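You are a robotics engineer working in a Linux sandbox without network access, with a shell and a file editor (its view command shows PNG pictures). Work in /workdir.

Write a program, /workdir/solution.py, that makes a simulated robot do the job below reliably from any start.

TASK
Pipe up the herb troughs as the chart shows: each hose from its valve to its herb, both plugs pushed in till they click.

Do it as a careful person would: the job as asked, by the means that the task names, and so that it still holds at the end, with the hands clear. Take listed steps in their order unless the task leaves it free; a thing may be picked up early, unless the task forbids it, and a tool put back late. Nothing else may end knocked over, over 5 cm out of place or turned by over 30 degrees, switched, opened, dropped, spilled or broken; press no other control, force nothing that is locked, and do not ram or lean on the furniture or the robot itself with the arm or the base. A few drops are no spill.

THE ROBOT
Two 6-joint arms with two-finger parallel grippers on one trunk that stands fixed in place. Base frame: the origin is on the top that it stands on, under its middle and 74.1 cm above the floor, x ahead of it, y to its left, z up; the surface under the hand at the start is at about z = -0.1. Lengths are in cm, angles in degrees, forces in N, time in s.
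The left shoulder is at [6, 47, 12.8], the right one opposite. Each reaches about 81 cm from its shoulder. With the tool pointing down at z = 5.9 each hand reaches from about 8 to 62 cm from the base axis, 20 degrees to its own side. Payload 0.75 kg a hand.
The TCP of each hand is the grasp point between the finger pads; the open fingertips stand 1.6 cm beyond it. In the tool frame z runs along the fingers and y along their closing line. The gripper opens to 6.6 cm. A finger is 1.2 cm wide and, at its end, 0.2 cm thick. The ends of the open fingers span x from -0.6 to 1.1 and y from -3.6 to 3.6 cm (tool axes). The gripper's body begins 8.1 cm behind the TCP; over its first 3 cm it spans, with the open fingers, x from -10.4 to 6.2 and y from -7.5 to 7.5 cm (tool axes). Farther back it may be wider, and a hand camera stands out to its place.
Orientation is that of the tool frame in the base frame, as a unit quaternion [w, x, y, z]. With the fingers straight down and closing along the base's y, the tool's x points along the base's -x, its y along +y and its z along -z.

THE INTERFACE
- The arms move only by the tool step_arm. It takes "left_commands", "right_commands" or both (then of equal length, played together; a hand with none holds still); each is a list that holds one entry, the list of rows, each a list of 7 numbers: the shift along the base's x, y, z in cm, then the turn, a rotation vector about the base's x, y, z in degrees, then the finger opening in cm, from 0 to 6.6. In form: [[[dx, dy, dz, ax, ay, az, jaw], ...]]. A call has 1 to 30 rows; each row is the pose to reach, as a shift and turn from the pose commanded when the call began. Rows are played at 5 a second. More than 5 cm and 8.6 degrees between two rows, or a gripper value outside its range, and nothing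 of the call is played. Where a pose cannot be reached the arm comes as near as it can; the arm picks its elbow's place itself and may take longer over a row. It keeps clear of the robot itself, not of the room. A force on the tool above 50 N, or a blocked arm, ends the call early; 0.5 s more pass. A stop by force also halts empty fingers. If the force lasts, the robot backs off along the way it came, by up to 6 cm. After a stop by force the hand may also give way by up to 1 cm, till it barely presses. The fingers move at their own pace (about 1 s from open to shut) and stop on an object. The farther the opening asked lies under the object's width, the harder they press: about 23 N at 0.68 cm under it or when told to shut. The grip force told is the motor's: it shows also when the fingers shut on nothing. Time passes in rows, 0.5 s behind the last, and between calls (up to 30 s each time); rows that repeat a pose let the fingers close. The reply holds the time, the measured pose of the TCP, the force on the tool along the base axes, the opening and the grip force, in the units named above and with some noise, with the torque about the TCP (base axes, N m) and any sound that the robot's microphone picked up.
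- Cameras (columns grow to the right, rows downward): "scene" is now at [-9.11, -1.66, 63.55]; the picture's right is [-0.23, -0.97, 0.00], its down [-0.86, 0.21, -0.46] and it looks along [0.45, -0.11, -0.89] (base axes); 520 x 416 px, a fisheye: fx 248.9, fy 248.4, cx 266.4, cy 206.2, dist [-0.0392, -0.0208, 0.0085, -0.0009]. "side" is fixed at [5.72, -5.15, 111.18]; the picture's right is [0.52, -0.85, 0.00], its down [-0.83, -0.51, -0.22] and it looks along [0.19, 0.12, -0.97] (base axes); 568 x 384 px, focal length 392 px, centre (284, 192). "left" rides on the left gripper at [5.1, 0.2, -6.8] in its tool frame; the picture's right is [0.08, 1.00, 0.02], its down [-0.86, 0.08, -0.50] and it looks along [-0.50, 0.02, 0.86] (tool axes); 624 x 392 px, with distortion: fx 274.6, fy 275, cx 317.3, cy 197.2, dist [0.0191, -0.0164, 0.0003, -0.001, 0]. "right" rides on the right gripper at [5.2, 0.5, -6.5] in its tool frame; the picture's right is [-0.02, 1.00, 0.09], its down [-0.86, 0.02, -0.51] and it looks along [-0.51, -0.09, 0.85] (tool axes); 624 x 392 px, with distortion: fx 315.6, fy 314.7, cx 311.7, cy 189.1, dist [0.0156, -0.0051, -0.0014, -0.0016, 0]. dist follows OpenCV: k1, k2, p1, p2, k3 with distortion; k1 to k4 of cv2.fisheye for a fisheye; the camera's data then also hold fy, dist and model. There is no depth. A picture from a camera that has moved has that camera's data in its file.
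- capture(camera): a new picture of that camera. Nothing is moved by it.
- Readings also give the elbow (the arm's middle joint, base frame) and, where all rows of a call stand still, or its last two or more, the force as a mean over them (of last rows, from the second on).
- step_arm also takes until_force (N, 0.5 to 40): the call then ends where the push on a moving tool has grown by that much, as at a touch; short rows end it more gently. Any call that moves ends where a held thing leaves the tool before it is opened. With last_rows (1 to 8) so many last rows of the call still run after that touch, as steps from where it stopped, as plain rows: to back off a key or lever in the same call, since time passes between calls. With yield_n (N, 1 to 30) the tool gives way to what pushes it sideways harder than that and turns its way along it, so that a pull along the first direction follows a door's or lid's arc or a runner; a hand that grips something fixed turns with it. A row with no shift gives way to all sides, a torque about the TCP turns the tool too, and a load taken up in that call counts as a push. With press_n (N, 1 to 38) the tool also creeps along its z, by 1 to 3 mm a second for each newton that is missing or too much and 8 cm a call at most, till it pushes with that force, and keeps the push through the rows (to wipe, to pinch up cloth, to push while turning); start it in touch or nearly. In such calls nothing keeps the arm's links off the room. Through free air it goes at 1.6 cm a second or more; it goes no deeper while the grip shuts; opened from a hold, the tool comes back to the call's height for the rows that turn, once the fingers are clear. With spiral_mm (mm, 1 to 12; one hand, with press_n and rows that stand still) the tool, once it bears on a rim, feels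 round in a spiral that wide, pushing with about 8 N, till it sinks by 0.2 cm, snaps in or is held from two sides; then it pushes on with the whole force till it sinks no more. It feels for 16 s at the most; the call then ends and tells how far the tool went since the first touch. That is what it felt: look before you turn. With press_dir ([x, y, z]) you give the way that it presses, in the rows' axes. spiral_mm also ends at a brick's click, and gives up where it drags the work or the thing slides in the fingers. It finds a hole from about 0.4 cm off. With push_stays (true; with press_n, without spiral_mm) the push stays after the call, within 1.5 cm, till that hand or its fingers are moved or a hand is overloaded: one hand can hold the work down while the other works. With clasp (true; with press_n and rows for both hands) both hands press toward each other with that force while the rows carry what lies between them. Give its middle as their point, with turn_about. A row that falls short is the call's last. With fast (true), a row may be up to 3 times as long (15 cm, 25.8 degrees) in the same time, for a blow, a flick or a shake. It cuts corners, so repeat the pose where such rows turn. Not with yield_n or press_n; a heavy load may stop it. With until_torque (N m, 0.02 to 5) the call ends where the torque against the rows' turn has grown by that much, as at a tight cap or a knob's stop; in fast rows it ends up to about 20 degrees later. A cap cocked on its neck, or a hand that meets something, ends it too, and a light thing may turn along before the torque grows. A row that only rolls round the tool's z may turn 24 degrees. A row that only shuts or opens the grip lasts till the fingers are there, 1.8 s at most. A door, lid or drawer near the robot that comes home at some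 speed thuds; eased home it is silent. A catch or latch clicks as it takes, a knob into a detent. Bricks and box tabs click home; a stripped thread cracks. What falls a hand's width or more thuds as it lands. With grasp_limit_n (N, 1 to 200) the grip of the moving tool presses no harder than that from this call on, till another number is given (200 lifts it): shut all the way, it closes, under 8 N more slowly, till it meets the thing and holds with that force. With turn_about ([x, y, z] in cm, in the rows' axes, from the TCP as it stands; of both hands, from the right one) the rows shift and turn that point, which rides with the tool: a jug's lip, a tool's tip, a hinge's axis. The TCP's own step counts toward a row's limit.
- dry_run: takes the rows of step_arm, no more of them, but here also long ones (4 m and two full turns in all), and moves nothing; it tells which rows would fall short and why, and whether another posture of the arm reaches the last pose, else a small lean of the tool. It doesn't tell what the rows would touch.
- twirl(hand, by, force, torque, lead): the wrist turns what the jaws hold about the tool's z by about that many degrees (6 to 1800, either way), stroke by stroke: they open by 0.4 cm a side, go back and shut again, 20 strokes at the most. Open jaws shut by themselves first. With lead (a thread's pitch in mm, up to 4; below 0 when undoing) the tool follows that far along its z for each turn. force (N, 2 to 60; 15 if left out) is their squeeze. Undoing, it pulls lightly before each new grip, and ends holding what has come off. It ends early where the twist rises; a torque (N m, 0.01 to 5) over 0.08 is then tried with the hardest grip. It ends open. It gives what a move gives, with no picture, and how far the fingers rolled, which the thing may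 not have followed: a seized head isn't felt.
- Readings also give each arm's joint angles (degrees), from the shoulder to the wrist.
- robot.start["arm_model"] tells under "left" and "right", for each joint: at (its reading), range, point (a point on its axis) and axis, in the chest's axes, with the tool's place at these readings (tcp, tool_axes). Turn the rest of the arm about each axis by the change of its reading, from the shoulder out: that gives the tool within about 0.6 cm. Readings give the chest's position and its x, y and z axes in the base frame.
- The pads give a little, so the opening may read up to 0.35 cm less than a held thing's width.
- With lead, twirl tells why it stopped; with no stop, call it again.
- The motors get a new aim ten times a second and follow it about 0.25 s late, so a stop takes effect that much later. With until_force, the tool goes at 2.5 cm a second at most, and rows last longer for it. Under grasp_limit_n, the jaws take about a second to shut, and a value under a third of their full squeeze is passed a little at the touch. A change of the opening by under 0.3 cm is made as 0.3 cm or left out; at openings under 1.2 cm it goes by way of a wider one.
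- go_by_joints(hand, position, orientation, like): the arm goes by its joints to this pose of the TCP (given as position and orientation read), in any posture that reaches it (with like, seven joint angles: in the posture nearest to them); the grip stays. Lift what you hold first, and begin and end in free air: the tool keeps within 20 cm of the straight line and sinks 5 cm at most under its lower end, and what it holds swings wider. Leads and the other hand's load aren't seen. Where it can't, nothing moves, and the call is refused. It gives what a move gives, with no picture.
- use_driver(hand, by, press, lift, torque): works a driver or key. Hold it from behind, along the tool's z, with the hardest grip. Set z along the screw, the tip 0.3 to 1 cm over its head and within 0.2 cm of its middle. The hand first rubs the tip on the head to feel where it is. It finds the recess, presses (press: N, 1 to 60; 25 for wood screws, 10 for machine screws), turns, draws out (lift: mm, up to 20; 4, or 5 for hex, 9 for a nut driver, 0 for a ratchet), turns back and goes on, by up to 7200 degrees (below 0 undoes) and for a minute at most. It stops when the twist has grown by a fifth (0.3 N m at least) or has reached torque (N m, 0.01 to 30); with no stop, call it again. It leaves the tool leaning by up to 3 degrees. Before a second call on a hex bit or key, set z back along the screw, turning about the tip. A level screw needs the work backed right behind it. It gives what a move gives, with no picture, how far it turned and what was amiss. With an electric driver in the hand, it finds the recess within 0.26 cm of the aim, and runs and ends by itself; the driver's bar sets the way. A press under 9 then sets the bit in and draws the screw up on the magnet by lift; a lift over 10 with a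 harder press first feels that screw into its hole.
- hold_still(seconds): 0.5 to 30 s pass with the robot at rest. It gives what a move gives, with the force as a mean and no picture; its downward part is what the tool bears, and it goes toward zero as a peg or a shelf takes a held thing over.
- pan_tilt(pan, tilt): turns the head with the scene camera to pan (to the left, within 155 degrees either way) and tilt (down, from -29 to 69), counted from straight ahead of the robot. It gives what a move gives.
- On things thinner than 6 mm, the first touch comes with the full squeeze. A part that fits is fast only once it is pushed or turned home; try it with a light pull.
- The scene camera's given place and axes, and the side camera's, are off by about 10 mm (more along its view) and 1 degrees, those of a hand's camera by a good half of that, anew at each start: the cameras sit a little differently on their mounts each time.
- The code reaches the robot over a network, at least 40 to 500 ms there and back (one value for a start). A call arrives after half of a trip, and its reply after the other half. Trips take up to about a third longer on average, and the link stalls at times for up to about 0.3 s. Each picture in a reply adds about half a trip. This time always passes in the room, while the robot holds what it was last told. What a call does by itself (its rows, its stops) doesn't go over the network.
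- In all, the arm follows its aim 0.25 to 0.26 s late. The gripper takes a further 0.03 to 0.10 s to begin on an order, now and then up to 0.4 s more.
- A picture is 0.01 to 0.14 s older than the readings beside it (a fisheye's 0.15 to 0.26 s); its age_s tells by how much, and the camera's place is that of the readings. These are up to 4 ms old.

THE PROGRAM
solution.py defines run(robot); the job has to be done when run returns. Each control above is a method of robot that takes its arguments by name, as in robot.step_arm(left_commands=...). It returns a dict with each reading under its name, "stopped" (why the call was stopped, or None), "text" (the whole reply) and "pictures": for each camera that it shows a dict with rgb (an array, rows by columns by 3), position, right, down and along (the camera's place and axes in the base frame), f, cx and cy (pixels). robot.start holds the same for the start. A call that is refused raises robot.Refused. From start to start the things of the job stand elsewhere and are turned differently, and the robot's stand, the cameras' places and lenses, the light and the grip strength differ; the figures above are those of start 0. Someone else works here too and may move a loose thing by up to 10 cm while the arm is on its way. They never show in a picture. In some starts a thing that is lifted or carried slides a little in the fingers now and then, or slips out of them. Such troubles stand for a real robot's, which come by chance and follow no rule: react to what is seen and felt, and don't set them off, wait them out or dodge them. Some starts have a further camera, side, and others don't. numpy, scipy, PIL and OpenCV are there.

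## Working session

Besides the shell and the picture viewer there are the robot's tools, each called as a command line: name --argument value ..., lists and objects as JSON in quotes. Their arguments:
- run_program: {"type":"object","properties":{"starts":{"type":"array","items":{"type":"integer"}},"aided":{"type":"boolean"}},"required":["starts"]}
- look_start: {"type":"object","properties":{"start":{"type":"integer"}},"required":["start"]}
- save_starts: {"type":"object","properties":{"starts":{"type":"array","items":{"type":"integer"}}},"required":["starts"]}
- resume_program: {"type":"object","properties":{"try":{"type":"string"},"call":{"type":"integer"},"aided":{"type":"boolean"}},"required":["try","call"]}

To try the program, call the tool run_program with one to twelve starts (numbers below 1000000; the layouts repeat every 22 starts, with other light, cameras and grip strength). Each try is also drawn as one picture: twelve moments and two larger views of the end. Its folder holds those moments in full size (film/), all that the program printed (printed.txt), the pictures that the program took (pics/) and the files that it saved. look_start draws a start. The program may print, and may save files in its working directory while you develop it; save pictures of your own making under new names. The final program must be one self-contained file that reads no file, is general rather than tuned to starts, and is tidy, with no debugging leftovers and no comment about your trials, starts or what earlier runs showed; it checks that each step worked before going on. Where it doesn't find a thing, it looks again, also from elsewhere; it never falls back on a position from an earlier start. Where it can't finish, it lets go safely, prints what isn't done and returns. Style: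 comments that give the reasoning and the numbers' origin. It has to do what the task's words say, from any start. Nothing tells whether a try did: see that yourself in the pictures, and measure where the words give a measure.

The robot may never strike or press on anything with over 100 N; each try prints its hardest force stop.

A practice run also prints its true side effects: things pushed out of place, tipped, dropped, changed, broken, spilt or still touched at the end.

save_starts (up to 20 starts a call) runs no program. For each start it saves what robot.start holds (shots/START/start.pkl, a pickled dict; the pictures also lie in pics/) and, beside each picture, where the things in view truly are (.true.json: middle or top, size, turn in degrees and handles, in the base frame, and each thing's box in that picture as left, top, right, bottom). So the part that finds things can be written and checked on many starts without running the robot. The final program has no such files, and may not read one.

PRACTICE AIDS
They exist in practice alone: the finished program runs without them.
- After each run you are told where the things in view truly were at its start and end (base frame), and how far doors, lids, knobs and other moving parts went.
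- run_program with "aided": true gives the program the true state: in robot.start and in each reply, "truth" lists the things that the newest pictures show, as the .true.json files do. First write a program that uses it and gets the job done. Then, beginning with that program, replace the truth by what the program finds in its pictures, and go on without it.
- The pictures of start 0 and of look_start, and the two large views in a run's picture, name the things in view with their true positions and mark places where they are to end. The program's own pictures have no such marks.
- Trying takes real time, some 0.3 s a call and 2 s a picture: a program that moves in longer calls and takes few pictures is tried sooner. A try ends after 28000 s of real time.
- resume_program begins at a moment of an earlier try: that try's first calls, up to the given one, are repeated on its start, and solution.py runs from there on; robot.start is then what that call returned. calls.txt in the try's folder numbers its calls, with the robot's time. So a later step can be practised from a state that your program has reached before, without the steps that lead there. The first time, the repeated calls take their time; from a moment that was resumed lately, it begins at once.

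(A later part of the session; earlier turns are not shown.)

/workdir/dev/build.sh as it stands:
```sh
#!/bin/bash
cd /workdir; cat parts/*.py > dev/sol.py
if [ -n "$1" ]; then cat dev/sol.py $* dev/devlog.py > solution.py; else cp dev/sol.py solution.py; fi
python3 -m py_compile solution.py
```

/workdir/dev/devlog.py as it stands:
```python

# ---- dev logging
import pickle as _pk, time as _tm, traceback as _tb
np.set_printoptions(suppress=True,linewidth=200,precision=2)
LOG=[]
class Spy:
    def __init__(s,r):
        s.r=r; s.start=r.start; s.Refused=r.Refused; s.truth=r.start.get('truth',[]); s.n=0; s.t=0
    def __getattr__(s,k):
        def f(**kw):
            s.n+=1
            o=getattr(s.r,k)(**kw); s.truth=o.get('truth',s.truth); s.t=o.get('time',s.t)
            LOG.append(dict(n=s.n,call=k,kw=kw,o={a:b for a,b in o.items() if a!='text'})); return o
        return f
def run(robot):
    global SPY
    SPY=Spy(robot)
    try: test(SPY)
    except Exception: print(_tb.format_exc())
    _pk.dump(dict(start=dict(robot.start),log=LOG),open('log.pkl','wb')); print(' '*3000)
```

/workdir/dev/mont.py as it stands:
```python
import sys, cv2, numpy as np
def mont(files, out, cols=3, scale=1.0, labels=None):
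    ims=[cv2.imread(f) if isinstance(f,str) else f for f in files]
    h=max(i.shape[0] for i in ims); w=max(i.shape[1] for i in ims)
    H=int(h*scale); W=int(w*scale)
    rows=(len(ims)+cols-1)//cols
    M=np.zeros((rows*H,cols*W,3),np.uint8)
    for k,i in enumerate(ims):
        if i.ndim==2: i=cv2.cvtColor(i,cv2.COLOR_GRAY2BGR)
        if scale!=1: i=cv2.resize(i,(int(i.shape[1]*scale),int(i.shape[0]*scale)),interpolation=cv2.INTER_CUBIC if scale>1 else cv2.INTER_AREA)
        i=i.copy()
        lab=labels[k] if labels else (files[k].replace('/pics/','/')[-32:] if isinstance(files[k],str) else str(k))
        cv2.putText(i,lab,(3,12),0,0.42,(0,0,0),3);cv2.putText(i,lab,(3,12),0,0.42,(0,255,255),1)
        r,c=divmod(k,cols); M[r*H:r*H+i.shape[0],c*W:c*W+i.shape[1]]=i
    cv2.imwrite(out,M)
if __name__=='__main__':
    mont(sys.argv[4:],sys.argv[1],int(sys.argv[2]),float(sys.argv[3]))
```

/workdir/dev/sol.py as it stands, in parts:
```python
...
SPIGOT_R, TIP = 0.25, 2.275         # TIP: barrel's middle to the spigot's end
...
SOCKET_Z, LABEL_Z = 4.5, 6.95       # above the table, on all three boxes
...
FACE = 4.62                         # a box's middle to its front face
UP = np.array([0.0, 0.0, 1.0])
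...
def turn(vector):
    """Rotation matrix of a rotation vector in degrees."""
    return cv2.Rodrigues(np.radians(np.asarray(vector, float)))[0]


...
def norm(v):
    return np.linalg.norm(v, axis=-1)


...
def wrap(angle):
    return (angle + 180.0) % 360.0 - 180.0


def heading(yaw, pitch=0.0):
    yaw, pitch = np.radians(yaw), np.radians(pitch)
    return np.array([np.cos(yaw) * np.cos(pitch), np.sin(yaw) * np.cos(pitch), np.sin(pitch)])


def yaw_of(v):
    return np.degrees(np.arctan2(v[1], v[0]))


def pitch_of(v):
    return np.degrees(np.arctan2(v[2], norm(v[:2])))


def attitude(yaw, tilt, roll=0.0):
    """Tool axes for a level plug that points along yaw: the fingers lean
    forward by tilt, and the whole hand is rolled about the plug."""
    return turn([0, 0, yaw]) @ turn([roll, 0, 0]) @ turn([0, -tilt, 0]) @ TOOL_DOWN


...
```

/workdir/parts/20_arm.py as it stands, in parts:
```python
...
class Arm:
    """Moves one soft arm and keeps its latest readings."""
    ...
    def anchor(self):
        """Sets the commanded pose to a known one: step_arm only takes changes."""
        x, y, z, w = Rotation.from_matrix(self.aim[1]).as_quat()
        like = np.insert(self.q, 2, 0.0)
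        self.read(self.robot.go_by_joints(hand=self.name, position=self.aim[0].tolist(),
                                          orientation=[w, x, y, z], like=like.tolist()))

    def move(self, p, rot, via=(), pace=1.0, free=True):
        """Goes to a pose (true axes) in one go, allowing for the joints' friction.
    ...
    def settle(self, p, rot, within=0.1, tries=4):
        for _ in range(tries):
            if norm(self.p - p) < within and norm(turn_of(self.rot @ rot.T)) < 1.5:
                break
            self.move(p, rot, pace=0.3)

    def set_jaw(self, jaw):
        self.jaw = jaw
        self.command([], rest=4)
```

View /workdir/view/a.png

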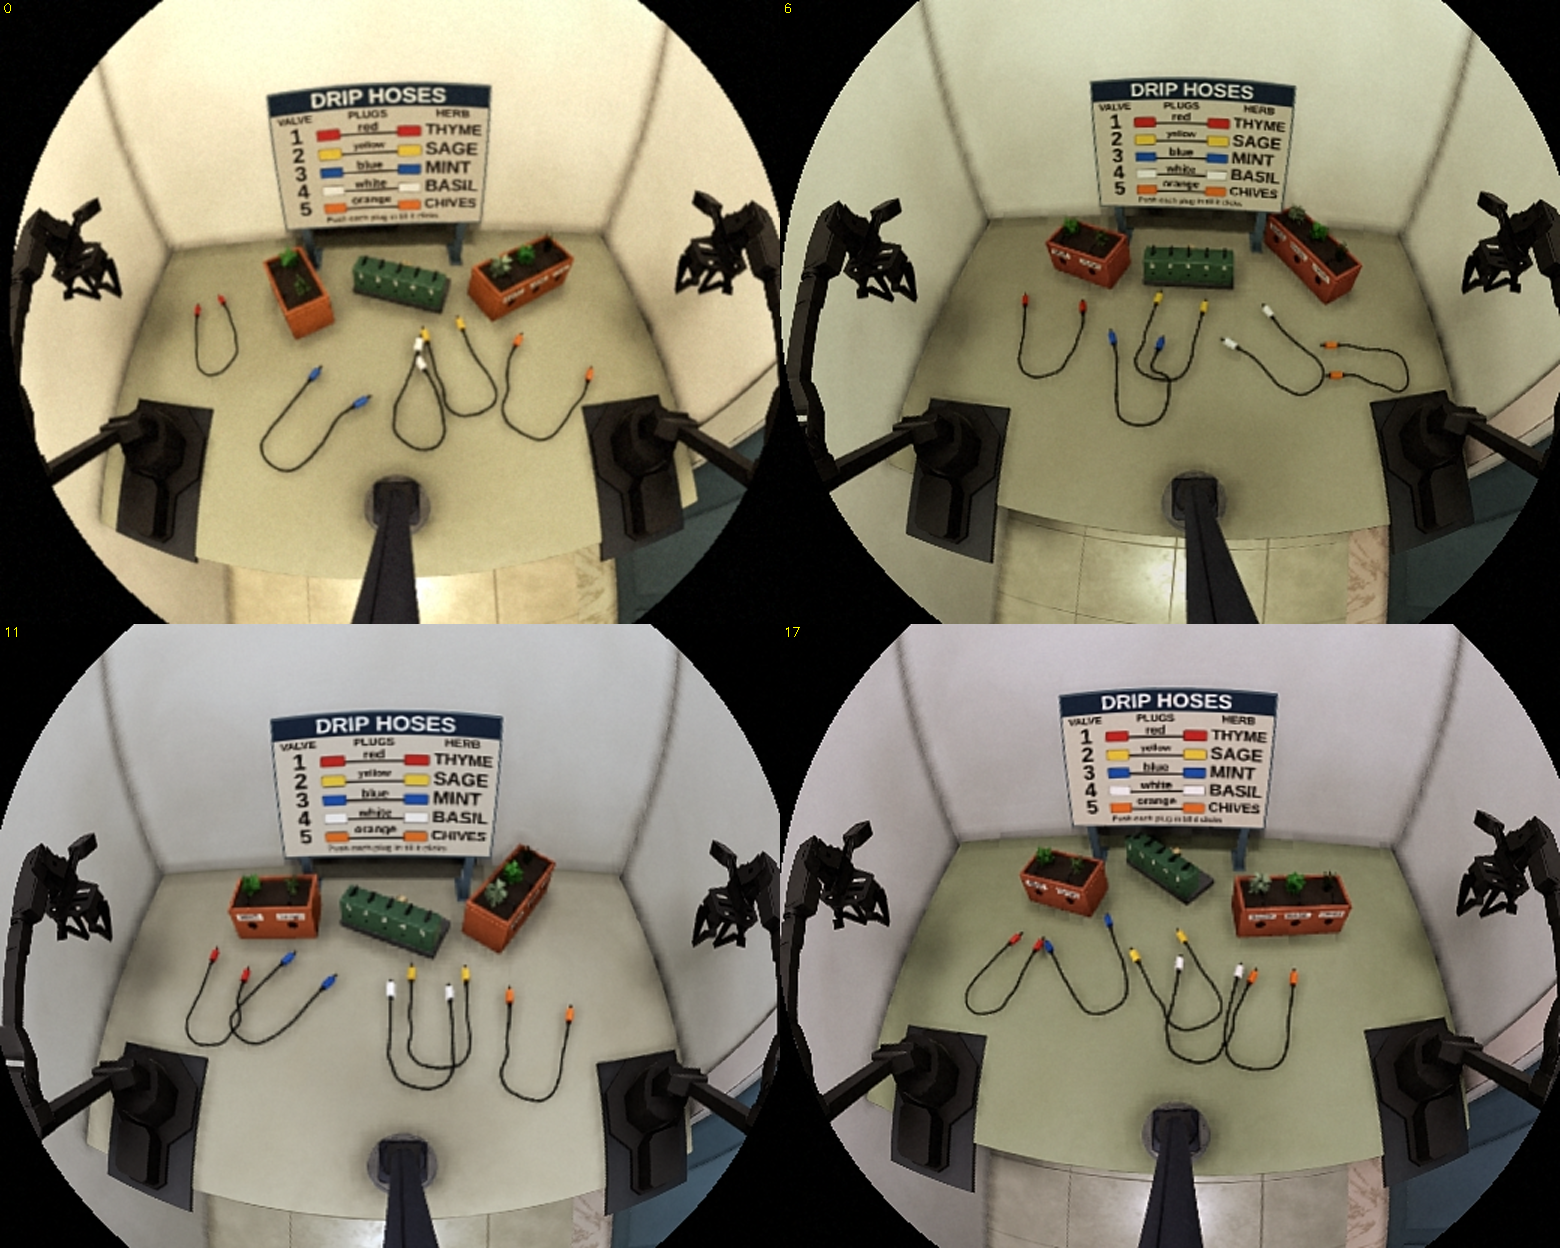

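View /workdir/view/b.png

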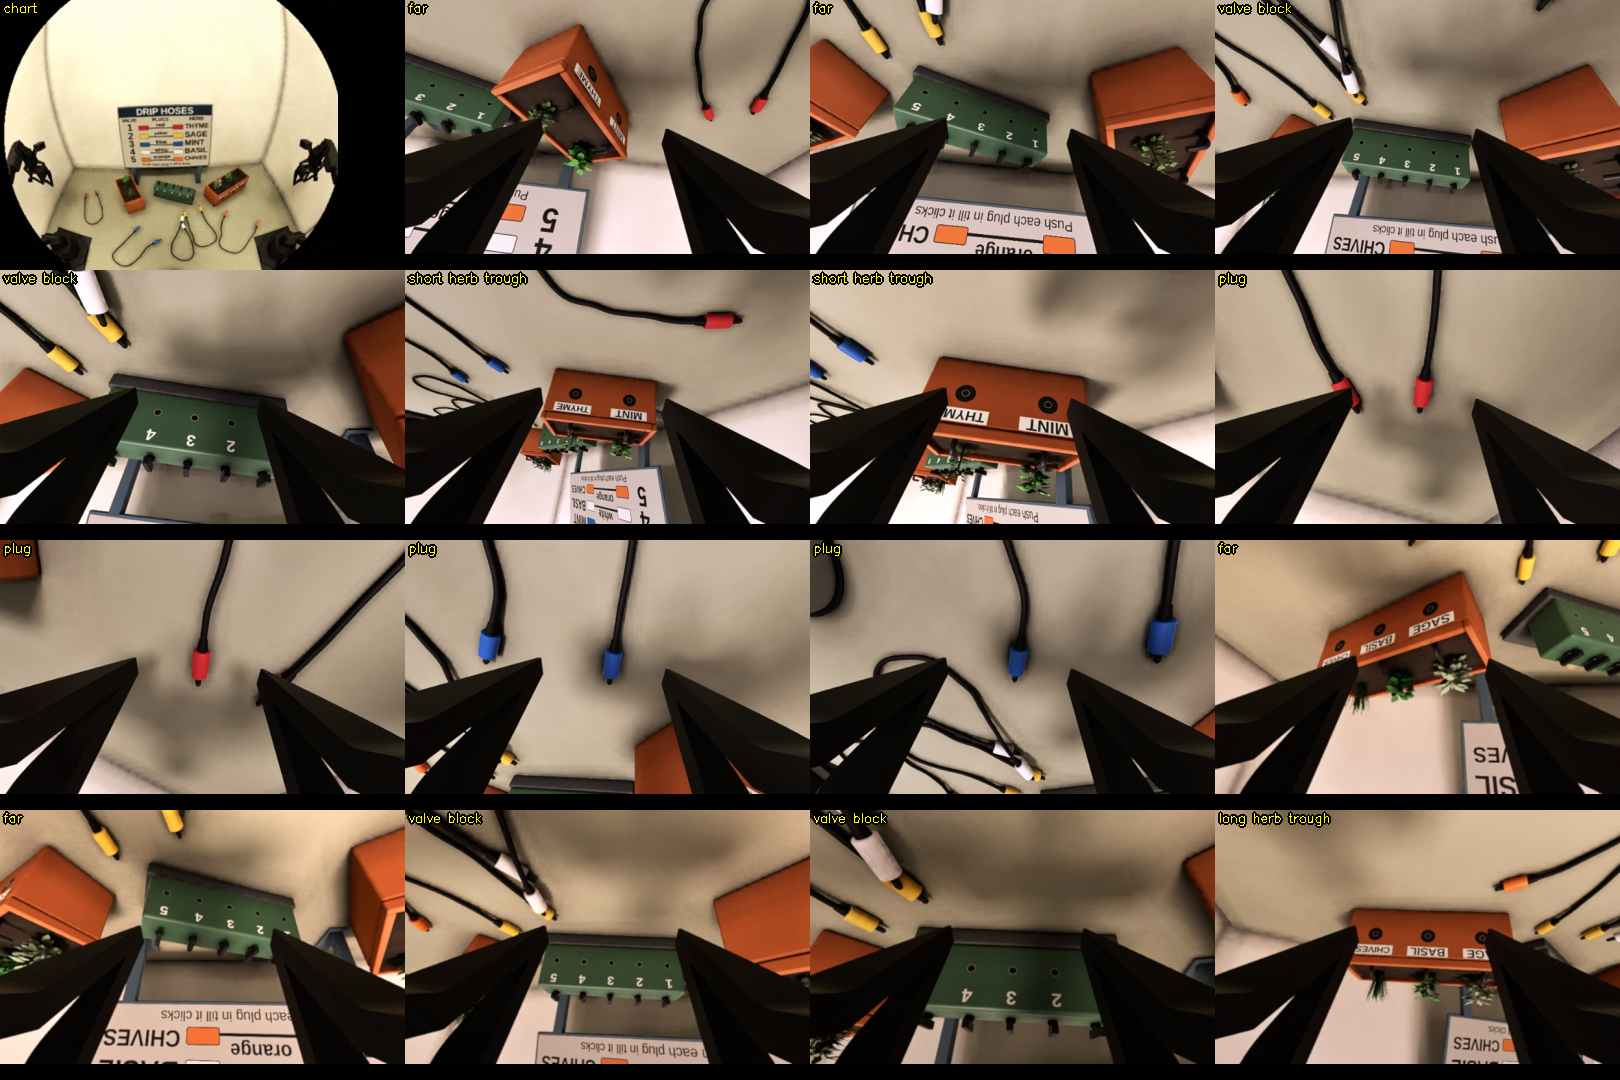

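```bash
cd /workdir && ls runs/007_start1/pics | grep png | tr '\n' ' '; python3 dev/mont.py view/a.png 3 0.85 runs/006_start1/pics/0{08,15,18,20,22,25}_right.png $(ls runs/007_start1/pics/*_right.png | tail -6); sed -n 1,80p dev/ba.py
```

```text
034_right.png 036_right.png 039_right.png 042_right.png import sys; sys.path.insert(0,'/workdir/dev')
from base1 import *; from mont import mont; from cam0 import *
from scipy.optimize import least_squares
from scipy import ndimage as ni
def blobs(m,lo,hi):
    n,l,st,c=cv2.connectedComponentsWithStats(m.astype(np.uint8)); H,W=m.shape
    return [(c[i],l==i,st[i]) for i in range(1,n) if lo<st[i,4]<hi and st[i,0]>1 and st[i,1]>1 and st[i,0]+st[i,2]<W-1 and st[i,1]+st[i,3]<H-1]
def ring(m,a,b): 
    m=m.astype(np.uint8); return (cv2.dilate(m,np.ones((b,b)))>0)&~(cv2.dilate(m,np.ones((a,a)))>0)
def feats(rgb):
    f=cv2.GaussianBlur(rgb,(0,0),.7).astype(np.float32); h,s,v=cv2.split(cv2.cvtColor(f/255,cv2.COLOR_RGB2HSV)); h=(h+60)%360-60
    F={k:[] for k in 'disc hole digit red orange yellow blue'.split()}
    org=(h>0)&(h<30)&(s>.6)&(v>.15); grn=(h>75)&(h<175)&(s>.25)&(v>.08)&(v<.5)
    cl=cv2.morphologyEx(f[...,0],cv2.MORPH_CLOSE,np.ones((61,61)))
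    for c,m,st in blobs(ni.binary_fill_holes(~org&(v<.2))&~org,40,4000):
        if org[ring(m,3,7)].mean()>.9 and .65<st[4]/st[2]/st[3]<.88 and np.median(v[m])<.15: F['disc'].append(c)
    g=f[...,1]; bg=cv2.medianBlur(g.astype(np.uint8),31).astype(np.float32)
    for c,m,st in blobs(g<.6*bg,5,400):
        if grn[ring(m,9,15)].mean()>.95 and st[4]/st[2]/st[3]>.6: F['hole'].append(c)
    for c,m,st in blobs(g>1.6*bg,15,900):
        if grn[ring(m,5,9)].mean()>.85: F['digit'].append(c)
    for k,m0 in dict(red=(h>-12)&(h<9)&(s>.65),orange=(h>11)&(h<32)&(s>.68),yellow=(h>36)&(h<58)&(s>.66),blue=(h>195)&(h<240)&(s>.4)).items():
        for c,m,st in blobs(m0&(v>.13),80,4000):
            hull=cv2.convexHull(cv2.findNonZero(m.astype(np.uint8))); M=cv2.moments(hull)
            if st[4]/M['m00']>.85 and (v[ring(m,5,11)]<.12).mean()<.25: F[k].append(np.array([M['m10'],M['m01']])/M['m00'])
    return F
NOM={'short herb trough':17.3,'long herb trough':24.0,'valve block':20.57}
def model(m,truth,dx):
    out=[]
    for j,(k,t) in enumerate(sorted(truth['T'].items())):
        R=rv([0,0,t['yaw']+90+dx[j]]); o=np.r_[t['centre'][:2],truth['z']]; s=truth['s']
        if k[0]=='v':
            for i in range(5): out+=[('hole',o+s*R@[m[0],(2-i)*m[1],m[2]]),('digit',o+s*R@[m[3],(2-i)*m[1],m[4]])]
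        else:
            for u in ([-.5*m[7],.5*m[7]] if k[0]=='s' else [-m[8],0,m[8]]): out.append(('disc',o+s*R@[m[5],u,m[6]]))
    for p in truth['P']: out.append((p['name'].split()[0],p['centre']+m[9]*rv([0,0,p['yaw']+90])[:,0]))
    return [k for k,_ in out],np.array([p for _,p in out])
def moved(v,x):
    c=Cam(v['pic']); Q=rv(x[3:]); c.p=v['tcp']+x[:3]+Q@(c.p-v['tcp']); c.R=Q@c.R; return c
if __name__=='__main__':
    V=[];TR={}
    for s in [0, 2, 4, 6, 9, 11, 13, 17]:
        D=pickle.load(open(f'runs/008_start{s}/log.pkl','rb')); tr=TR[s]=D['log'][-1]
        tr['s']=np.mean([t['size'][0]/NOM[k] for k,t in tr['T'].items()]); tr['z']=np.mean([t['centre'][2]-t['size'][2]/2 for t in tr['T'].values()]+[t['foot_top_z'][0] for t in tr['T'].values()])
        for e in D['log'][:-1]:
            if e['kind']=='cap' and e['n']!='scene':
                pic=e['o']['pictures'][e['n']]; V.append(dict(s=s,n=e['n'],tag=e['tag'],pic=pic,F=feats(pic['rgb']),tcp=np.array(e['last'][e['n']+'_position']),R=Rq(e['last'][e['n']+'_orientation']),q=np.array(e['last'][e['n']+'_joint angles'])[IDX],x=np.zeros(6)))
    m=np.array([-3,3.85,4.3,-2,6.6,-4.3,4.5,8.2,7.7,0])
    for it,gate in enumerate((25,15,8,5,3)):
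        MM={s:model(m,TR[s],np.zeros(3)) for s in TR}
        for v in V:
            ks,P=MM[v['s']]; c=moved(v,v['x']); uv=c.proj(P); ok=((P-c.p)@c.R[:,2])>.5*np.linalg.norm(P-c.p,axis=1); v['m']=[]
            for k,fs in v['F'].items():
                for f in fs:
                    d=np.where(ok&(np.array(ks)==k),np.linalg.norm(uv-f,axis=1),1e9)
                    if d.min()<gate: v['m'].append((d.argmin(),f))
        for gn in range(4):
            MM={s:[model(m+.01*e,TR[s],np.zeros(3))[1] for e in np.vstack([np.zeros(10),np.eye(10)])] for s in TR}
            H=np.eye(10)*.1; g=np.zeros(10); keep=[]; rr=[]
            for v in V:
                if len(v['m'])<2: continue
                I=[i for i,_ in v['m']]; f=np.array([f for _,f in v['m']]); Ms=MM[v['s']]; c=moved(v,v['x']); u=c.proj(Ms[0][I]); r=(u-f).ravel()
                A=np.array([(moved(v,v['x']+.01*e).proj(Ms[0][I])-u).ravel()/.01 for e in np.eye(6)]).T; B=np.array([(c.proj(M[I])-u).ravel()/.01 for M in Ms[1:]]).T
                w=1/(1+(r/(gate/4))**2); Pm=np.diag(1/np.array([.6,.6,.6,3,3,3])**2)*.5
                Hi=np.linalg.inv(A.T@(A*w[:,None])+Pm); C=A.T@(B*w[:,None]); ga=A.T@(w*r)+Pm@v['x']
                H+=B.T@(B*w[:,None])-C.T@Hi@C; g+=B.T@(w*r)-C.T@Hi@ga; keep.append((v,Hi,C,ga)); rr+=list(r); v['cov']=Hi
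            dm=-np.linalg.solve(H,g)*(it>0); m=m+dm
            for v,Hi,C,ga in keep: v['x']=v['x']-Hi@(ga+C@dm)
        print(gate,len(rr),np.std(rr).round(2),m)
    pickle.dump((V,TR,m),open('dev/ba.pkl','wb'))
    print('slant',np.degrees(np.arctan2(m[3]-m[0],m[4]-m[2])))
    for v in V:
        if v['s'] in (0,2,4) and len(v['m'])>=6: print(v['s'],v['n'][0],len(v['m']),v['q'].round(0),v['x'].round(1),np.sqrt(np.diag(v['cov']))[3:].max().round(1))
```

View /workdir/view/a.png

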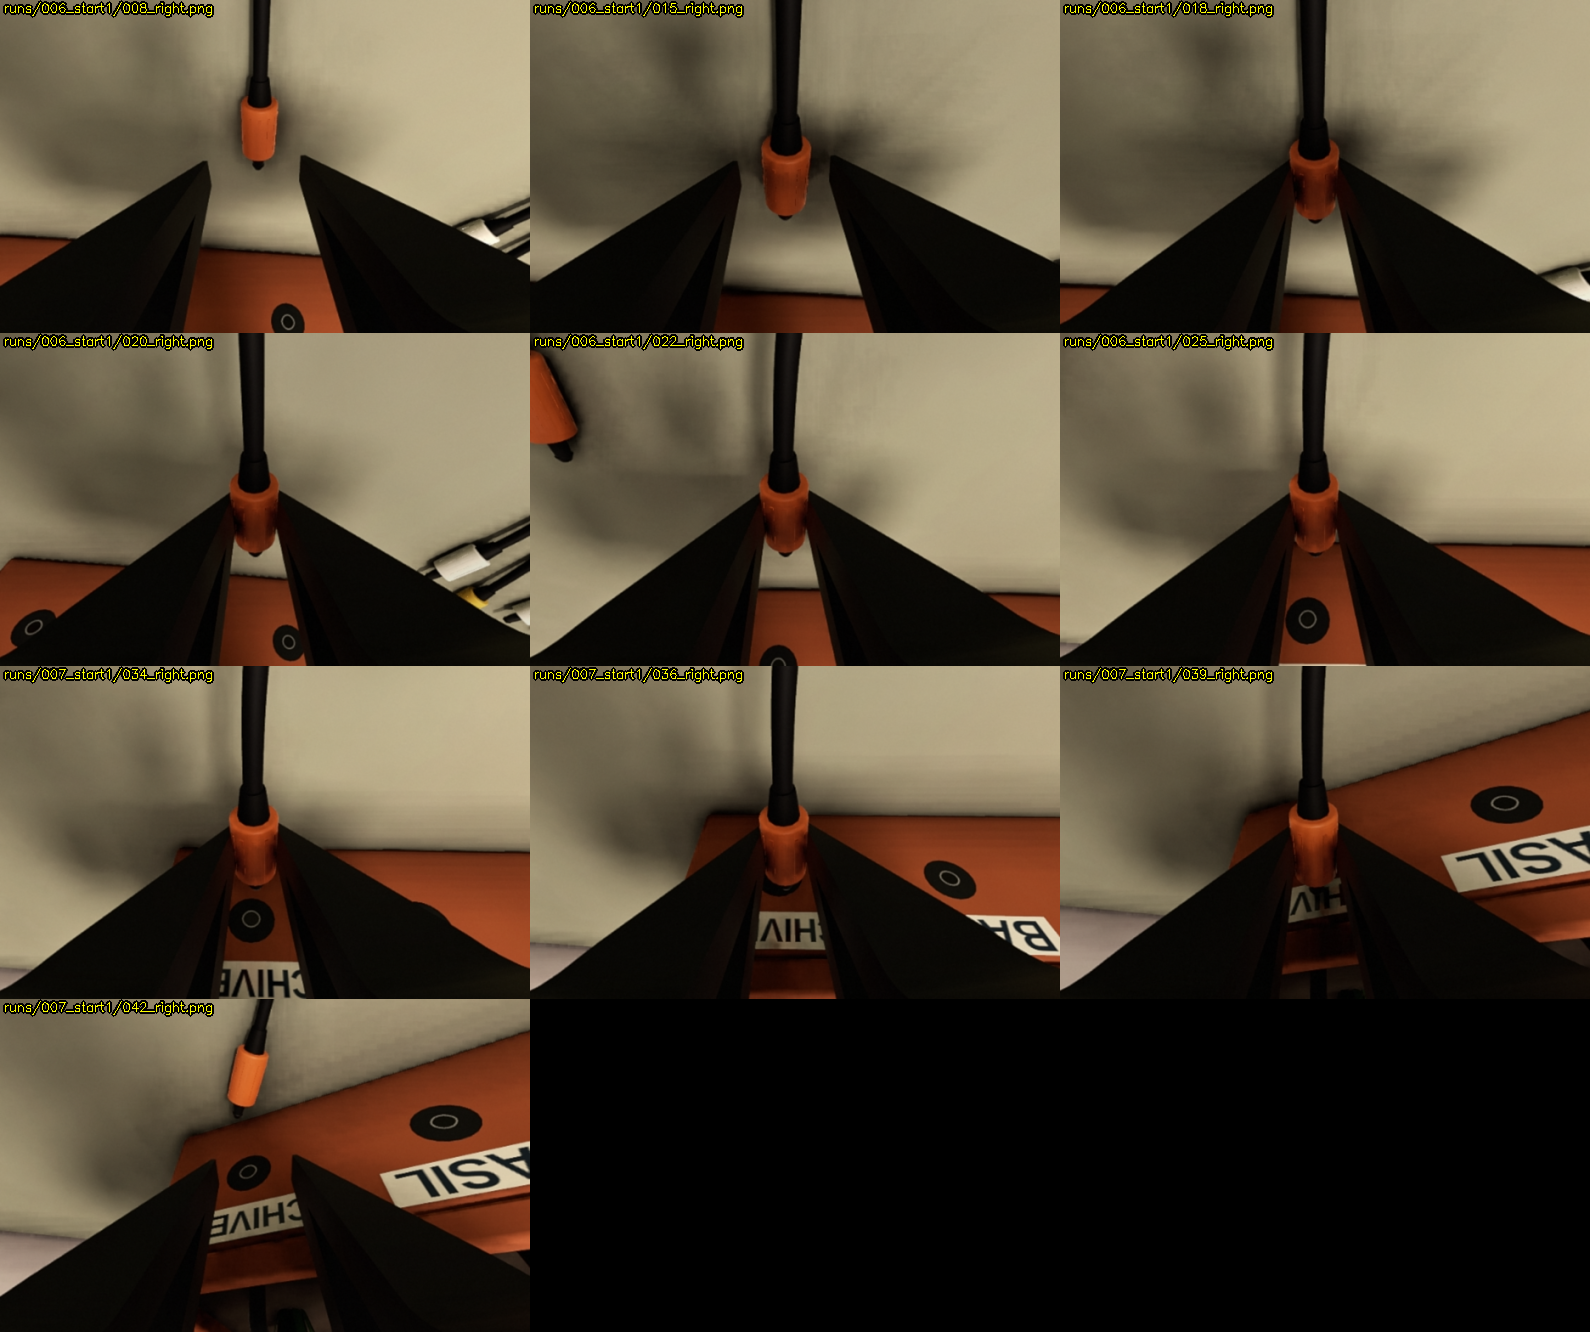

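```bash
cd /workdir && python3 - <<'E'
import pickle,json
L=pickle.load(open(f'runs/008_start2/log.pkl','rb'))['log']
t=L[-1]
for k,v in t['T'].items(): print(v)
print(t['P'][0])
for e in L:
    if e.get('kind')=='cap': print(e['n'],e['tag'],[x['name'][:9] for x in e['o'].get('truth',[]) if 'drip' not in x['name']])
E
cat runs/007_start1/printed.txt | head -40
```

```text
{'name': 'long herb trough', 'centre': [51.7, -29.0, 6.0], 'size': [24.4, 9.7, 13.3], 'yaw': -101.0, 'tilt': 0, 'foot_top_z': [-0.7, 12.7]}
{'name': 'short herb trough', 'centre': [53.7, 23.7, 5.7], 'size': [17.6, 9.7, 12.9], 'yaw': -82.0, 'tilt': 0, 'foot_top_z': [-0.7, 12.2]}
{'name': 'valve block', 'centre': [53.9, 0.4, 4.1], 'size': [20.9, 9.7, 9.6], 'yaw': -90.0, 'tilt': 0, 'foot_top_z': [-0.7, 8.9]}
{'name': 'red hose plug', 'centre': [26.4, 28.2, 0.0], 'size': [1.5, 1.5, 4.6], 'yaw': -84.0, 'tilt': 90, 'foot_top_z': [-0.7, 0.8]}
scene top ['red hose ', 'red hose ', 'blue hose', 'blue hose', 'yellow ho', 'yellow ho', 'white hos', 'white hos', 'orange ho', 'orange ho', 'long herb']
scene chart ['red hose ', 'red hose ', 'blue hose', 'blue hose', 'yellow ho', 'yellow ho', 'white hos', 'white hos', 'orange ho', 'orange ho', 'long herb']
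left far ['red hose ', 'red hose ', 'blue hose', 'blue hose', 'yellow ho', 'yellow ho', 'white hos', 'white hos', 'orange ho', 'orange ho', 'short her']
left far ['red hose ', 'red hose ', 'blue hose', 'blue hose', 'yellow ho', 'yellow ho', 'white hos', 'white hos', 'orange ho', 'orange ho', 'valve blo']
left valve block ['red hose ', 'red hose ', 'blue hose', 'blue hose', 'yellow ho', 'yellow ho', 'white hos', 'white hos', 'orange ho', 'orange ho', 'valve blo']
left valve block ['red hose ', 'red hose ', 'blue hose', 'blue hose', 'yellow ho', 'yellow ho', 'white hos', 'white hos', 'orange ho', 'orange ho', 'valve blo']
left short herb trough ['red hose ', 'red hose ', 'blue hose', 'blue hose', 'yellow ho', 'yellow ho', 'white hos', 'white hos', 'orange ho', 'orange ho', 'short her']
left short herb trough ['red hose ', 'red hose ', 'blue hose', 'blue hose', 'yellow ho', 'yellow ho', 'white hos', 'white hos', 'orange ho', 'orange ho', 'short her']
left plug ['red hose ', 'red hose ', 'blue hose', 'blue hose', 'yellow ho', 'yellow ho', 'white hos', 'white hos', 'orange ho', 'orange ho', 'short her']
left plug ['red hose ', 'red hose ', 'blue hose', 'blue hose', 'yellow ho', 'yellow ho', 'white hos', 'white hos', 'orange ho', 'orange ho', 'short her']
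left plug ['red hose ', 'red hose ', 'blue hose', 'blue hose', 'yellow ho', 'yellow ho', 'white hos', 'white hos', 'orange ho', 'orange ho', 'short her']
left plug ['red hose ', 'red hose ', 'blue hose', 'blue hose', 'yellow ho', 'yellow ho', 'white hos', 'white hos', 'orange ho', 'orange ho', 'short her']
left plug ['red hose ', 'red hose ', 'blue hose', 'blue hose', 'yellow ho', 'yellow ho', 'white hos', 'white hos', 'orange ho', 'orange ho', 'valve blo']
right far ['red hose ', 'red hose ', 'blue hose', 'blue hose', 'yellow ho', 'yellow ho', 'white hos', 'white hos', 'orange ho', 'orange ho', 'long herb']
right far ['red hose ', 'red hose ', 'blue hose', 'blue hose', 'yellow ho', 'yellow ho', 'white hos', 'white hos', 'orange ho', 'orange ho', 'valve blo']
right valve block ['red hose ', 'red hose ', 'blue hose', 'blue hose', 'yellow ho', 'yellow ho', 'white hos', 'white hos', 'orange ho', 'orange ho', 'valve blo']
right valve block ['red hose ', 'red hose ', 'blue hose', 'blue hose', 'yellow ho', 'yellow ho', 'white hos', 'white hos', 'orange ho', 'orange ho', 'valve blo']
right long herb trough ['red hose ', 'red hose ', 'blue hose', 'blue hose', 'yellow ho', 'yellow ho', 'white hos', 'white hos', 'orange ho', 'orange ho', 'long herb']
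right long herb trough ['red hose ', 'red hose ', 'blue hose', 'blue hose', 'yellow ho', 'yellow ho', 'white hos', 'white hos', 'orange ho', 'orange ho', 'long herb']
right plug ['red hose ', 'red hose ', 'blue hose', 'blue hose', 'yellow ho', 'yellow ho', 'white hos', 'white hos', 'orange ho', 'orange ho', 'valve blo']
right plug ['red hose ', 'red hose ', 'blue hose', 'blue hose', 'yellow ho', 'yellow ho', 'white hos', 'white hos', 'orange ho', 'orange ho', 'valve blo']
right plug ['red hose ', 'red hose ', 'blue hose', 'blue hose', 'yellow ho', 'yellow ho', 'white hos', 'white hos', 'orange ho', 'orange ho', 'long herb']
right plug ['red hose ', 'red hose ', 'blue hose', 'blue hose', 'yellow ho', 'yellow ho', 'white hos', 'white hos', 'orange ho', 'orange ho', 'long herb']
right plug ['red hose ', 'red hose ', 'blue hose', 'blue hose', 'yellow ho', 'yellow ho', 'white hos', 'white hos', 'orange ho', 'orange ho', 'long herb']
 right t 25.5 p [ 46.59 -29.56   4.93] err [-0.53 -0.47  0.25] [1.  0.5 0.4] F [-8.6 -2.7 -1.7] op 1.27 32.8 {}
 right t 26.7 p [ 46.58 -29.56   5.1 ] err [-0.54 -0.47 -0.08] [0.8 0.8 0.4] F [-5.5 -2.2 -2.8] op 1.27 32.8 {}
 right t 28.0 p [ 46.48 -29.62   5.21] err [-0.64 -0.53 -0.47] [0.7 1.4 0.5] F [-3.4  0.1 -4.8] op 1.27 32.9 {}
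 right t 29.2 p [ 46.45 -29.61   5.41] err [-0.67 -0.52 -0.77] [0.5 1.7 0.5] F [-2.5 -1.7 -5.5] op 1.27 33.0 {}
 right t 30.5 p [ 46.5  -29.6    5.61] err [-0.62 -0.51 -1.07] [0.4 2.1 0.5] F [ 0.6  0.4 -7.3] op 1.27 32.8 {}
 right t 31.9 p [ 47.54 -29.16   6.9 ] err [-0.53 -0.38  0.22] [1.  0.6 0.4] F [-8.4 -3.1 -1.5] op 1.27 33.2 {}
 right t 46.4 p [ 55.23 -27.64   7.44] err [7.16 1.14 0.76] [ 0.6  2.  -0.3] F [-19.5  -6.9  -1.4] op 1.27 32.2 {'the right tool went since the first touch': [6.44, 1.08, 0.28]}
time: 46.4
left_position: [24.87, 37.91, 25.41]
left_orientation: [0.172, 0.001, 0.985, -0.002]
left_contact_force: [5.2, -2.8, 5.7]
left_mean force: [5.87, -3.19, 6.14]
left_moment: [0.08, 0.25, 0.02]
left_opening: 6.59
left_gripper_force: 0.1
left_joint angles: [36.6, -39.6, 0.0, 121.0, -11.5, 82.6, 36.3]
left_elbow: [-5.69, 55.69, 39.7]
right_position: [55.23, -27.64, 7.44]
right_orientation: [0.087, -0.152, 0.984, 0.024]
right_contact_force: [-19.5, -6.9, -1.4]
right_mean force: [-19.18, -7.44, 0.94]
right_moment: [0.0, -0.19, -0.06]
right_opening: 1.27
right_gripper_force: 32.2
right_joint angles: [21.3, 30.9, 0.0, 75.4, 0.5, 63.4, 3.6]
right_elbow: [25.08, -39.61, 35.49]
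right joints allow a turn about the tool's z of: [170.0, -170.0]
the right tool went since the first touch: [6.44, 1.08, 0.28]
chest position: [-0.01, -0.01, 12.8]
chest axes: [[1.0, 0.0, 0.0], [0.0, 1.0, 0.0], [0.0, 0.0, 1.0]]
head pan, tilt: [-20.1, 50.0]
[{'name': 'orange hose plug', 'centre': [55.1, -27.6, 6.1], 'size': [1.4, 1.4, 4.5], 'yaw': -70.0, 'tilt': 94, 'foot_top_z': [5.2, 7.0]}, {'name': 'orange hose plug', 'centre': [49.4, -46.4, 0.4], 'size': [1.4, 1.4, 4.5], 'yaw': -117.0, 'tilt': 90, 'foot_top_z': [-0.5, 1.2]}, {'name': 'long herb trough', 'centre': [56.6, -18.3, 6.1], 'size': [23.7, 9.4, 13.0], 'yaw': -52.0, 'tilt': 0, 'foot_top_z': [-0.3, 12.6]}]
 right t 47.9 p [ 55.23 -27.64   7.45] err [7.16 1.14 0.77] [ 0.6  2.  -0.3] F [-18.6  -7.3  -1.6] op 1.27 33.1 {}
 right t 49.3 p [ 55.56 -27.5    7.75] err [7.49 1.28 1.07] [ 0.8  1.3 -0.3] F [ 0.4 -0.5  3.8] op 2.48 0.1 {'heard': 'thud'}
[{'name': 'orange hose plug', 'centre': [55.1, -28.0, 0.4], 'size': [1.4, 1.4, 4.5], 'yaw': -88.0, 'tilt': 90, 'foot_top_z': [-0.3, 1.1]}, {'name': 'orange hose plug', 'centre': [49.5, -46.4, 0.4], 'size': [1.4, 1.4, 4.5], 'yaw': -121.0, 'tilt': 90, 'foot_top_z': [-0.3, 1.1]}, {'name': 'long herb trough', 'centre': [56.6, -18.3, 6.1], 'size': [23.7, 9.4, 13.0], 'yaw': -52.0, 'tilt': 0, 'foot_top_z': [-0.3, 12.6]}]
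                                                                                                                                                                                                                                                                                                                                                                                                                                                                                                                                                                                                                                                                                                                                                                                                                                                                                                                                                                                                                                                                                                                                                                                                                                                                                                                                                                                                                                                                                                                                                                                                                                                                                                                                                                                                                                                                                                                                                                                                                                                                                                                                                                                                                                                                                                                                                                                                                                                                                                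                                                                                                                                                                                                                                                                                                                                                                                                                                                                                                                                                                                                                        
```

```bash
cd /workdir && cat > dev/aid.py <<'E'
NOM={'short herb trough':17.3,'long herb trough':24.0,'valve block':20.57}
def t_plugs(colour,truth=None):
    return [(np.array(t['centre']),heading(t['yaw']+90,90-t['tilt'])) for t in (truth or SPY.truth) if t['name']==colour+' hose plug']
def t_near(colour,p,truth=None): return min(t_plugs(colour,truth),key=lambda t:norm(t[0]-p))
TB={}
def t_boxes():
    for t in SPY.truth:
        if t['name'] in NOM: TB[t['name'][0]]=dict(c=np.r_[t['centre'][:2],t['foot_top_z'][0]],yaw=wrap(t['yaw']+90),s=t['size'][0]/NOM[t['name']],tilt=t['tilt'])
    return TB
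def t_socket(k,u):
    b=TB[k]; return b['c']+b['s']*turn([0,0,b['yaw']])@[-FACE,u,SOCKET_Z],b['yaw']
E
cat > dev/t_ins.py <<'E'
def test(robot):
    arms=[Arm(robot,'left'),Arm(robot,'right')]
    for A in arms:
        A.move([32,A.side*38,28],attitude(0,10)); A.anchor()
    robot.pan_tilt(pan=0,tilt=52)
    def cap(A): robot.capture(camera=A.name); t_boxes()
    def job(A,colour,near,k,u,off,tilt=25):
        robot.capture(camera='scene'); c,d=t_near(colour,np.array(near)); R=attitude(yaw_of(d),tilt)
        p=c-R[:,2]*1.0; A.jaw=3.2
        A.move(p+UP*4,R,via=[(p+UP*16,R)]); A.settle(p+UP*3,R); cap(A)
        A.move(p+UP*1.2,R,pace=.3);A.move(p+UP*.1,R,pace=.3,free=False); print('at',A.p-p,A.force); A.set_jaw(0); print('op',A.opening)
        A.move(p+UP*4,R); cap(A)
        if k not in TB:
            A.move(p+UP*14,R); A.move([38,{'v':0,'l':-29,'s':24}[k],14],attitude(0,25)); cap(A)
        S,yaw=t_socket(k,u); Q=turn([0,0,yaw]); S=S+Q@[0,*off]
        def state():
            c,d=t_near(colour,A.p); S1,y1=t_socket(k,u); return c,d,(c+d*TIP*TB[k]['s']-S1)@turn([0,0,y1])
        R=attitude(yaw,tilt); A.move(S-Q[:,0]*8+UP,R)
        for dist in (4,3,2,1.2,.6):
            cap(A); c,d,e=state(); print('  tip',e,'yaw',round(yaw_of(d)-yaw),'pitch',round(pitch_of(d)),A.force)
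            if dist==4: R=turn([0,0,yaw-yaw_of(d)])@A.rot
            tip=(c+d*TIP*TB[k]['s']-A.p)@A.rot
            p=S-Q[:,0]*dist-R@tip; A.move(p,R,pace=.3)
        for step in np.arange(.3,3.4,.3):
            A.move(p+Q[:,0]*step,R,pace=.3,free=False); cap(A); c,d,e=state()
            print(f'{step:.1f} lag',(A.p-p)@Q-[step,0,0],'tip',e,round(yaw_of(d)-yaw),round(pitch_of(d)),'F',(A.force@Q).round(1),A.heard,TB[k]['c'],TB[k]['yaw'])
            if A.heard: break
        A.heard=[]; A.move(A.p,A.rot,free=False); A.set_jaw(3); A.move(A.p+UP*4-Q[:,0]*2,R); cap(A); print('end',state()[2],A.heard)
        A.move([32,A.side*38,28],attitude(0,10),via=[(A.p+UP*12-Q[:,0]*3,R)])
    job(arms[1],'orange',[30,-50,0],'l',-7.59,(0,0))
    job(arms[1],'orange',[20,0,0],'v',-7.62,(0,0))
    job(arms[0],'red',[30,50,0],'s',-4.28,(0,0))
    job(arms[0],'red',[20,0,0],'v',7.62,(0.15,0))
E
dev/build.sh dev/aid.py dev/t_ins.py
```

```text
(no output)
```

run_program --starts '[2]' --aided true

```text
start 2: the program ran to its end; ended at 183 s after 184 calls; force stops 0; side effects: none; picture: runs/010_start2/film.png
truly, at the start (base frame, cm): drip hose with red plugs middle [14.9, 21.9, -0.2]; red hose plug middle [26.4, 28.2, 0.0], turned -84.0 degrees; red hose plug middle [26.8, 14.7, 0.1], turned -109.0 degrees; drip hose with blue plugs middle [26.5, 14.4, -0.3]; blue hose plug middle [36.8, 18.5, 0.0], turned -91.0 degrees; blue hose plug middle [39.1, 14.4, 0.0], turned -69.0 degrees; drip hose with yellow plugs middle [23.3, 3.3, -0.3]; yellow hose plug middle [35.9, 5.2, 0.0], turned -107.0 degrees; yellow hose plug middle [33.4, -4.7, 0.0], turned -105.0 degrees; drip hose with white plugs middle [27.6, -24.9, -0.2]; white hose plug middle [32.6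, -12.3, 0.0], turned -49.0 degrees; white hose plug middle [42.9, -26.9, 0.0], turned -71.0 degrees; drip hose with orange plugs middle [25.5, -38.7, -0.3]; orange hose plug middle [32.3, -25.9, 0.0], turned -54.0 degrees; orange hose plug middle [39.4, -41.0, 0.0], turned -71.0 degrees; long herb trough middle [51.7, -29.0, 6.0], turned -101.0 degrees
truly, at the end (base frame, cm): drip hose with red plugs middle [37.2, 12.1, 1.9]; red hose plug middle [48.3, 18.5, 3.9], turned -82.0 degrees; red hose plug middle [49.1, 8.1, 4.0], turned -87.0 degrees; drip hose with blue plugs middle [26.6, 14.4, -0.3]; blue hose plug middle [37.2, 18.7, 0.0], turned -92.0 degrees; blue hose plug middle [39.0, 14.2, 0.0], turned -68.0 degrees; drip hose with yellow plugs middle [23.2, 3.3, -0.3]; yellow hose plug middle [35.9, 5.2, 0.0], turned -106.0 degrees; drip hose with white plugs middle [29.4, -25.3, 0.4]; white hose plug middle [42.7, -20.9, 0.2], turned -42.0 degrees; drip hose with orange plugs middle [37.4, -20.4, 1.5]; orange hose plug middle [49.3, -7.4, 3.9], turned -89.0 degrees; orange hose plug middle [44.3, -35.3, 3.9], turned -103.0 degrees; long herb trough middle [51.7, -29.0, 6.0], turned -101.0 degrees; short herb trough middle [53.7, 23.7, 5.7], turned -82.0 degrees
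```

```bash
cd /workdir && sed 's/ \+$//' runs/010_start2/printed.txt
```

```text
at [-0.05 -0.03  0.22] [-4.08 -3.34 12.95]
op 1.3
  tip [-5.47  1.28  0.04] yaw 4 pitch -2 [-6.08 -4.9  -0.01]
  tip [-4.08 -0.24  0.04] yaw 0 pitch -2 [-4.69 -1.79  1.71]
  tip [-3.   -0.03 -0.06] yaw 0 pitch -2 [-7.55 -2.77  1.23]
  tip [-2.07 -0.06 -0.06] yaw 0 pitch -2 [-7.48 -2.77  1.48]
  tip [-1.19  0.11 -0.06] yaw 0 pitch -2 [-7.85 -3.42  0.3 ]
0.3 lag [ 0.04 -0.08 -0.  ] tip [-0.23 -0.11  0.04] 0 -2 F [-7.6 -3.6  1.2] [] [ 51.7 -29.   -0.7] -11.0
0.6 lag [-0.06 -0.02  0.05] tip [-0.04 -0.07  0.04] 0 -2 F [-8.3 -4.8  0.2] [] [ 51.7 -29.   -0.7] -11.0
0.9 lag [-0.05  0.04 -0.07] tip [ 0.26 -0.01 -0.02] 0 -1 F [-11.2  -4.5   0.2] [] [ 51.7 -29.   -0.7] -11.0
1.2 lag [-0.23  0.07 -0.05] tip [ 0.36  0.01 -0.02] 0 -1 F [-14.   -5.5   1.4] [] [ 51.7 -29.   -0.7] -11.0
1.5 lag [-0.21  0.08 -0.07] tip [ 0.75  0.08 -0.02] 0 -1 F [-18.2  -7.5   3.7] [] [ 51.7 -29.   -0.7] -11.0
1.8 lag [-0.27  0.08 -0.05] tip [ 0.97  0.02 -0.06] 0 -2 F [-19.9  -8.7   5.6] ['snap'] [ 51.7 -29.   -0.7] -11.0
end [ 0.97  0.02 -0.02] []
at [0.06 0.03 0.18] [0.83 0.67 5.32]
op 1.32
  tip [-6.1   0.86 -0.71] yaw 3 pitch -1 [ 7.74 11.87 -2.64]
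  tip [-3.9   0.1   0.49] yaw -1 pitch -1 [ -7.68 -11.01  -0.69]
  tip [-2.9   0.    0.19] yaw -1 pitch -1 [ -8.68 -10.76  -0.58]
  tip [-2.    0.1   0.19] yaw -1 pitch -1 [ -8.43 -10.56  -0.7 ]
  tip [-1.2   0.   -0.01] yaw -1 pitch -1 [ -8.66 -11.04   0.21]
0.3 lag [-0.04  0.09  0.04] tip [-0.29  0.04  0.09] 0 -1 F [ -8.8 -10.4   0.5] [] [53.9  0.4 -0.7] 0.0
0.6 lag [-0.05  0.14  0.01] tip [0.01 0.14 0.09] 0 -1 F [-11.9 -13.   -0. ] [] [53.9  0.4 -0.7] 0.0
0.9 lag [-0.33  0.14  0.03] tip [0.01 0.14 0.13] 0 0 F [-13.6 -13.7   0.5] [] [53.9  0.4 -0.7] 0.0
1.2 lag [-0.46  0.08 -0.03] tip [0.21 0.04 0.03] 0 0 F [-16.5 -14.4   2.8] [] [53.9  0.4 -0.7] 0.0
1.5 lag [-0.51  0.07 -0.06] tip [0.07 0.08 0.03] -1 0 F [-19.  -17.2   3. ] [] [54.1  0.4 -0.7] 1.0
1.8 lag [-0.32  0.06 -0.03] tip [0.47 0.01 0.03] 0 0 F [-18.8 -17.1   2.4] [] [54.2  0.5 -0.7] 1.0
2.1 lag [-0.27  0.07 -0.02] tip [ 0.53 -0.02  0.03] 0 0 F [-18.7 -17.7   2.3] [] [54.3  0.6 -0.7] 2.0
2.4 lag [-0.53  0.08 -0.02] tip [ 0.53 -0.06  0.03] -1 0 F [-22.3 -19.    3.3] [] [54.4  0.6 -0.7] 2.0
2.7 lag [-0.46  0.13 -0.01] tip [ 0.59 -0.09  0.03] -1 0 F [-20.4 -17.6   2.2] [] [54.6  0.7 -0.7] 3.0
3.0 lag [-0.62  0.14 -0.02] tip [ 0.59 -0.05  0.03] 0 0 F [-21.4 -18.4   3.1] [] [54.7  0.7 -0.7] 3.0
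3.3 lag [-0.64  0.15 -0.06] tip [ 0.65 -0.09  0.03] 0 0 F [-21.8 -18.6   3.2] [] [54.8  0.8 -0.7] 4.0
end [ 0.65 -0.01 -0.01] []
at [0.04 0.01 0.26] [-1.31  1.19 11.68]
op 1.3
  tip [-4.92 -0.94 -0.12] yaw -5 pitch -1 [-7.21  7.95 -0.45]
  tip [-4.2  -0.03  0.08] yaw 0 pitch -1 [-7.96  8.49 -0.37]
  tip [-2.9  -0.11  0.08] yaw 0 pitch -1 [-8.15  8.83 -0.43]
  tip [-2.08 -0.02 -0.02] yaw 0 pitch -1 [-9.04  8.14  0.01]
  tip [-1.28 -0.03  0.08] yaw 0 pitch -1 [-8.92  8.57 -0.42]
0.3 lag [ 0.06 -0.07  0.02] tip [-0.27 -0.07 -0.06] 0 -2 F [-8.1  9.5 -0.2] [] [53.7 23.7 -0.7] 8.0
0.6 lag [-0.03 -0.09  0.05] tip [ 0.02 -0.08 -0.02] 1 -1 F [-8.8  9.7 -0.2] [] [53.7 23.7 -0.7] 8.0
0.9 lag [-0.23 -0.11 -0.01] tip [ 0.12 -0.09 -0.02] 1 -1 F [-11.7  10.8   0.6] [] [53.7 23.7 -0.7] 8.0
1.2 lag [-0.46 -0.11 -0.01] tip [ 0.22 -0.1  -0.02] 1 -1 F [-17.3  15.1   3.6] [] [53.7 23.7 -0.7] 8.0
1.5 lag [-0.47 -0.1   0.01] tip [ 0.43 -0.03 -0.02] 1 -1 F [-15.2  11.7   2.7] [] [53.7 23.7 -0.7] 8.0
1.8 lag [-0.72 -0.11 -0.  ] tip [ 0.53 -0.05 -0.02] 1 -1 F [-20.6  16.2   3.9] [] [53.7 23.7 -0.7] 8.0
2.1 lag [-0.9  -0.14 -0.  ] tip [ 0.63 -0.06 -0.02] 1 -1 F [-25.7  18.6   6.3] [] [53.7 23.7 -0.7] 8.0
2.4 lag [-0.83 -0.13 -0.01] tip [ 1.03 -0.12 -0.06] 1 -2 F [-23.3  17.1   5.6] ['snap'] [53.7 23.7 -0.7] 8.0
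end [ 0.94 -0.04 -0.06] []
at [ 0.08 -0.03  0.19] [ 1.05 -2.29  4.79]
op 1.32
  tip [-5.94 -0.84  0.21] yaw -3 pitch 2 [-7.86 11.12 -0.35]
  tip [-3.87  0.14 -0.03] yaw 0 pitch 1 [-7.55 10.4   0.33]
  tip [-2.97  0.17  0.07] yaw 0 pitch 1 [-9.26 11.77 -0.5 ]
  tip [-1.97  0.1  -0.13] yaw 0 pitch 1 [-9.59 11.92 -0.71]
  tip [-1.27  0.15  0.01] yaw 0 pitch 2 [-9.8  11.61 -0.81]
0.3 lag [ 0.   -0.05 -0.02] tip [-0.26  0.14  0.01] -1 2 F [-9.4 12.  -0.3] [] [54.8  0.8 -0.7] 4.0
0.6 lag [-0.12  0.03 -0.04] tip [-0.05  0.23  0.01] -1 2 F [-10.9  13.5  -0.4] [] [54.8  0.8 -0.7] 4.0
0.9 lag [-0.28 -0.18  0.06] tip [0.03 0.02 0.11] -1 2 F [-13.   13.9   1. ] [] [54.8  0.8 -0.7] 4.0
1.2 lag [-0.55 -0.23  0.09] tip [ 0.02 -0.08  0.11] -1 2 F [-15.6  13.4   4. ] [] [54.8  0.8 -0.7] 4.0
1.5 lag [-0.72 -0.33  0.12] tip [0.13 0.02 0.21] -1 2 F [-20.4  19.1   4.5] [] [54.9  0.7 -0.7] 4.0
1.8 lag [-0.97 -0.32  0.14] tip [0.13 0.06 0.21] 0 2 F [-23.2  20.1   5.1] [] [54.9  0.7 -0.7] 4.0
2.1 lag [-0.7  -0.3   0.14] tip [ 0.5  -0.05  0.17] 0 1 F [-22.   19.8   4.6] [] [55.   0.7 -0.7] 3.0
2.4 lag [-0.84 -0.29  0.11] tip [ 0.6  -0.06  0.17] 0 1 F [-23.6  20.7   4.8] [] [55.1  0.7 -0.7] 3.0
2.7 lag [-0.84 -0.32  0.13] tip [ 0.67 -0.04  0.17] 0 1 F [-22.5  20.    4.2] [] [55.2  0.6 -0.7] 2.0
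3.0 lag [-0.84 -0.35  0.12] tip [ 0.77 -0.04  0.17] 0 1 F [-22.8  20.3   3.6] [] [55.4  0.6 -0.7] 2.0
3.3 lag [-0.91 -0.38  0.14] tip [0.74 0.05 0.17] -1 1 F [-24.   20.5   4.7] [] [55.5  0.5 -0.7] 1.0
end [0.74 0.05 0.17] []
```

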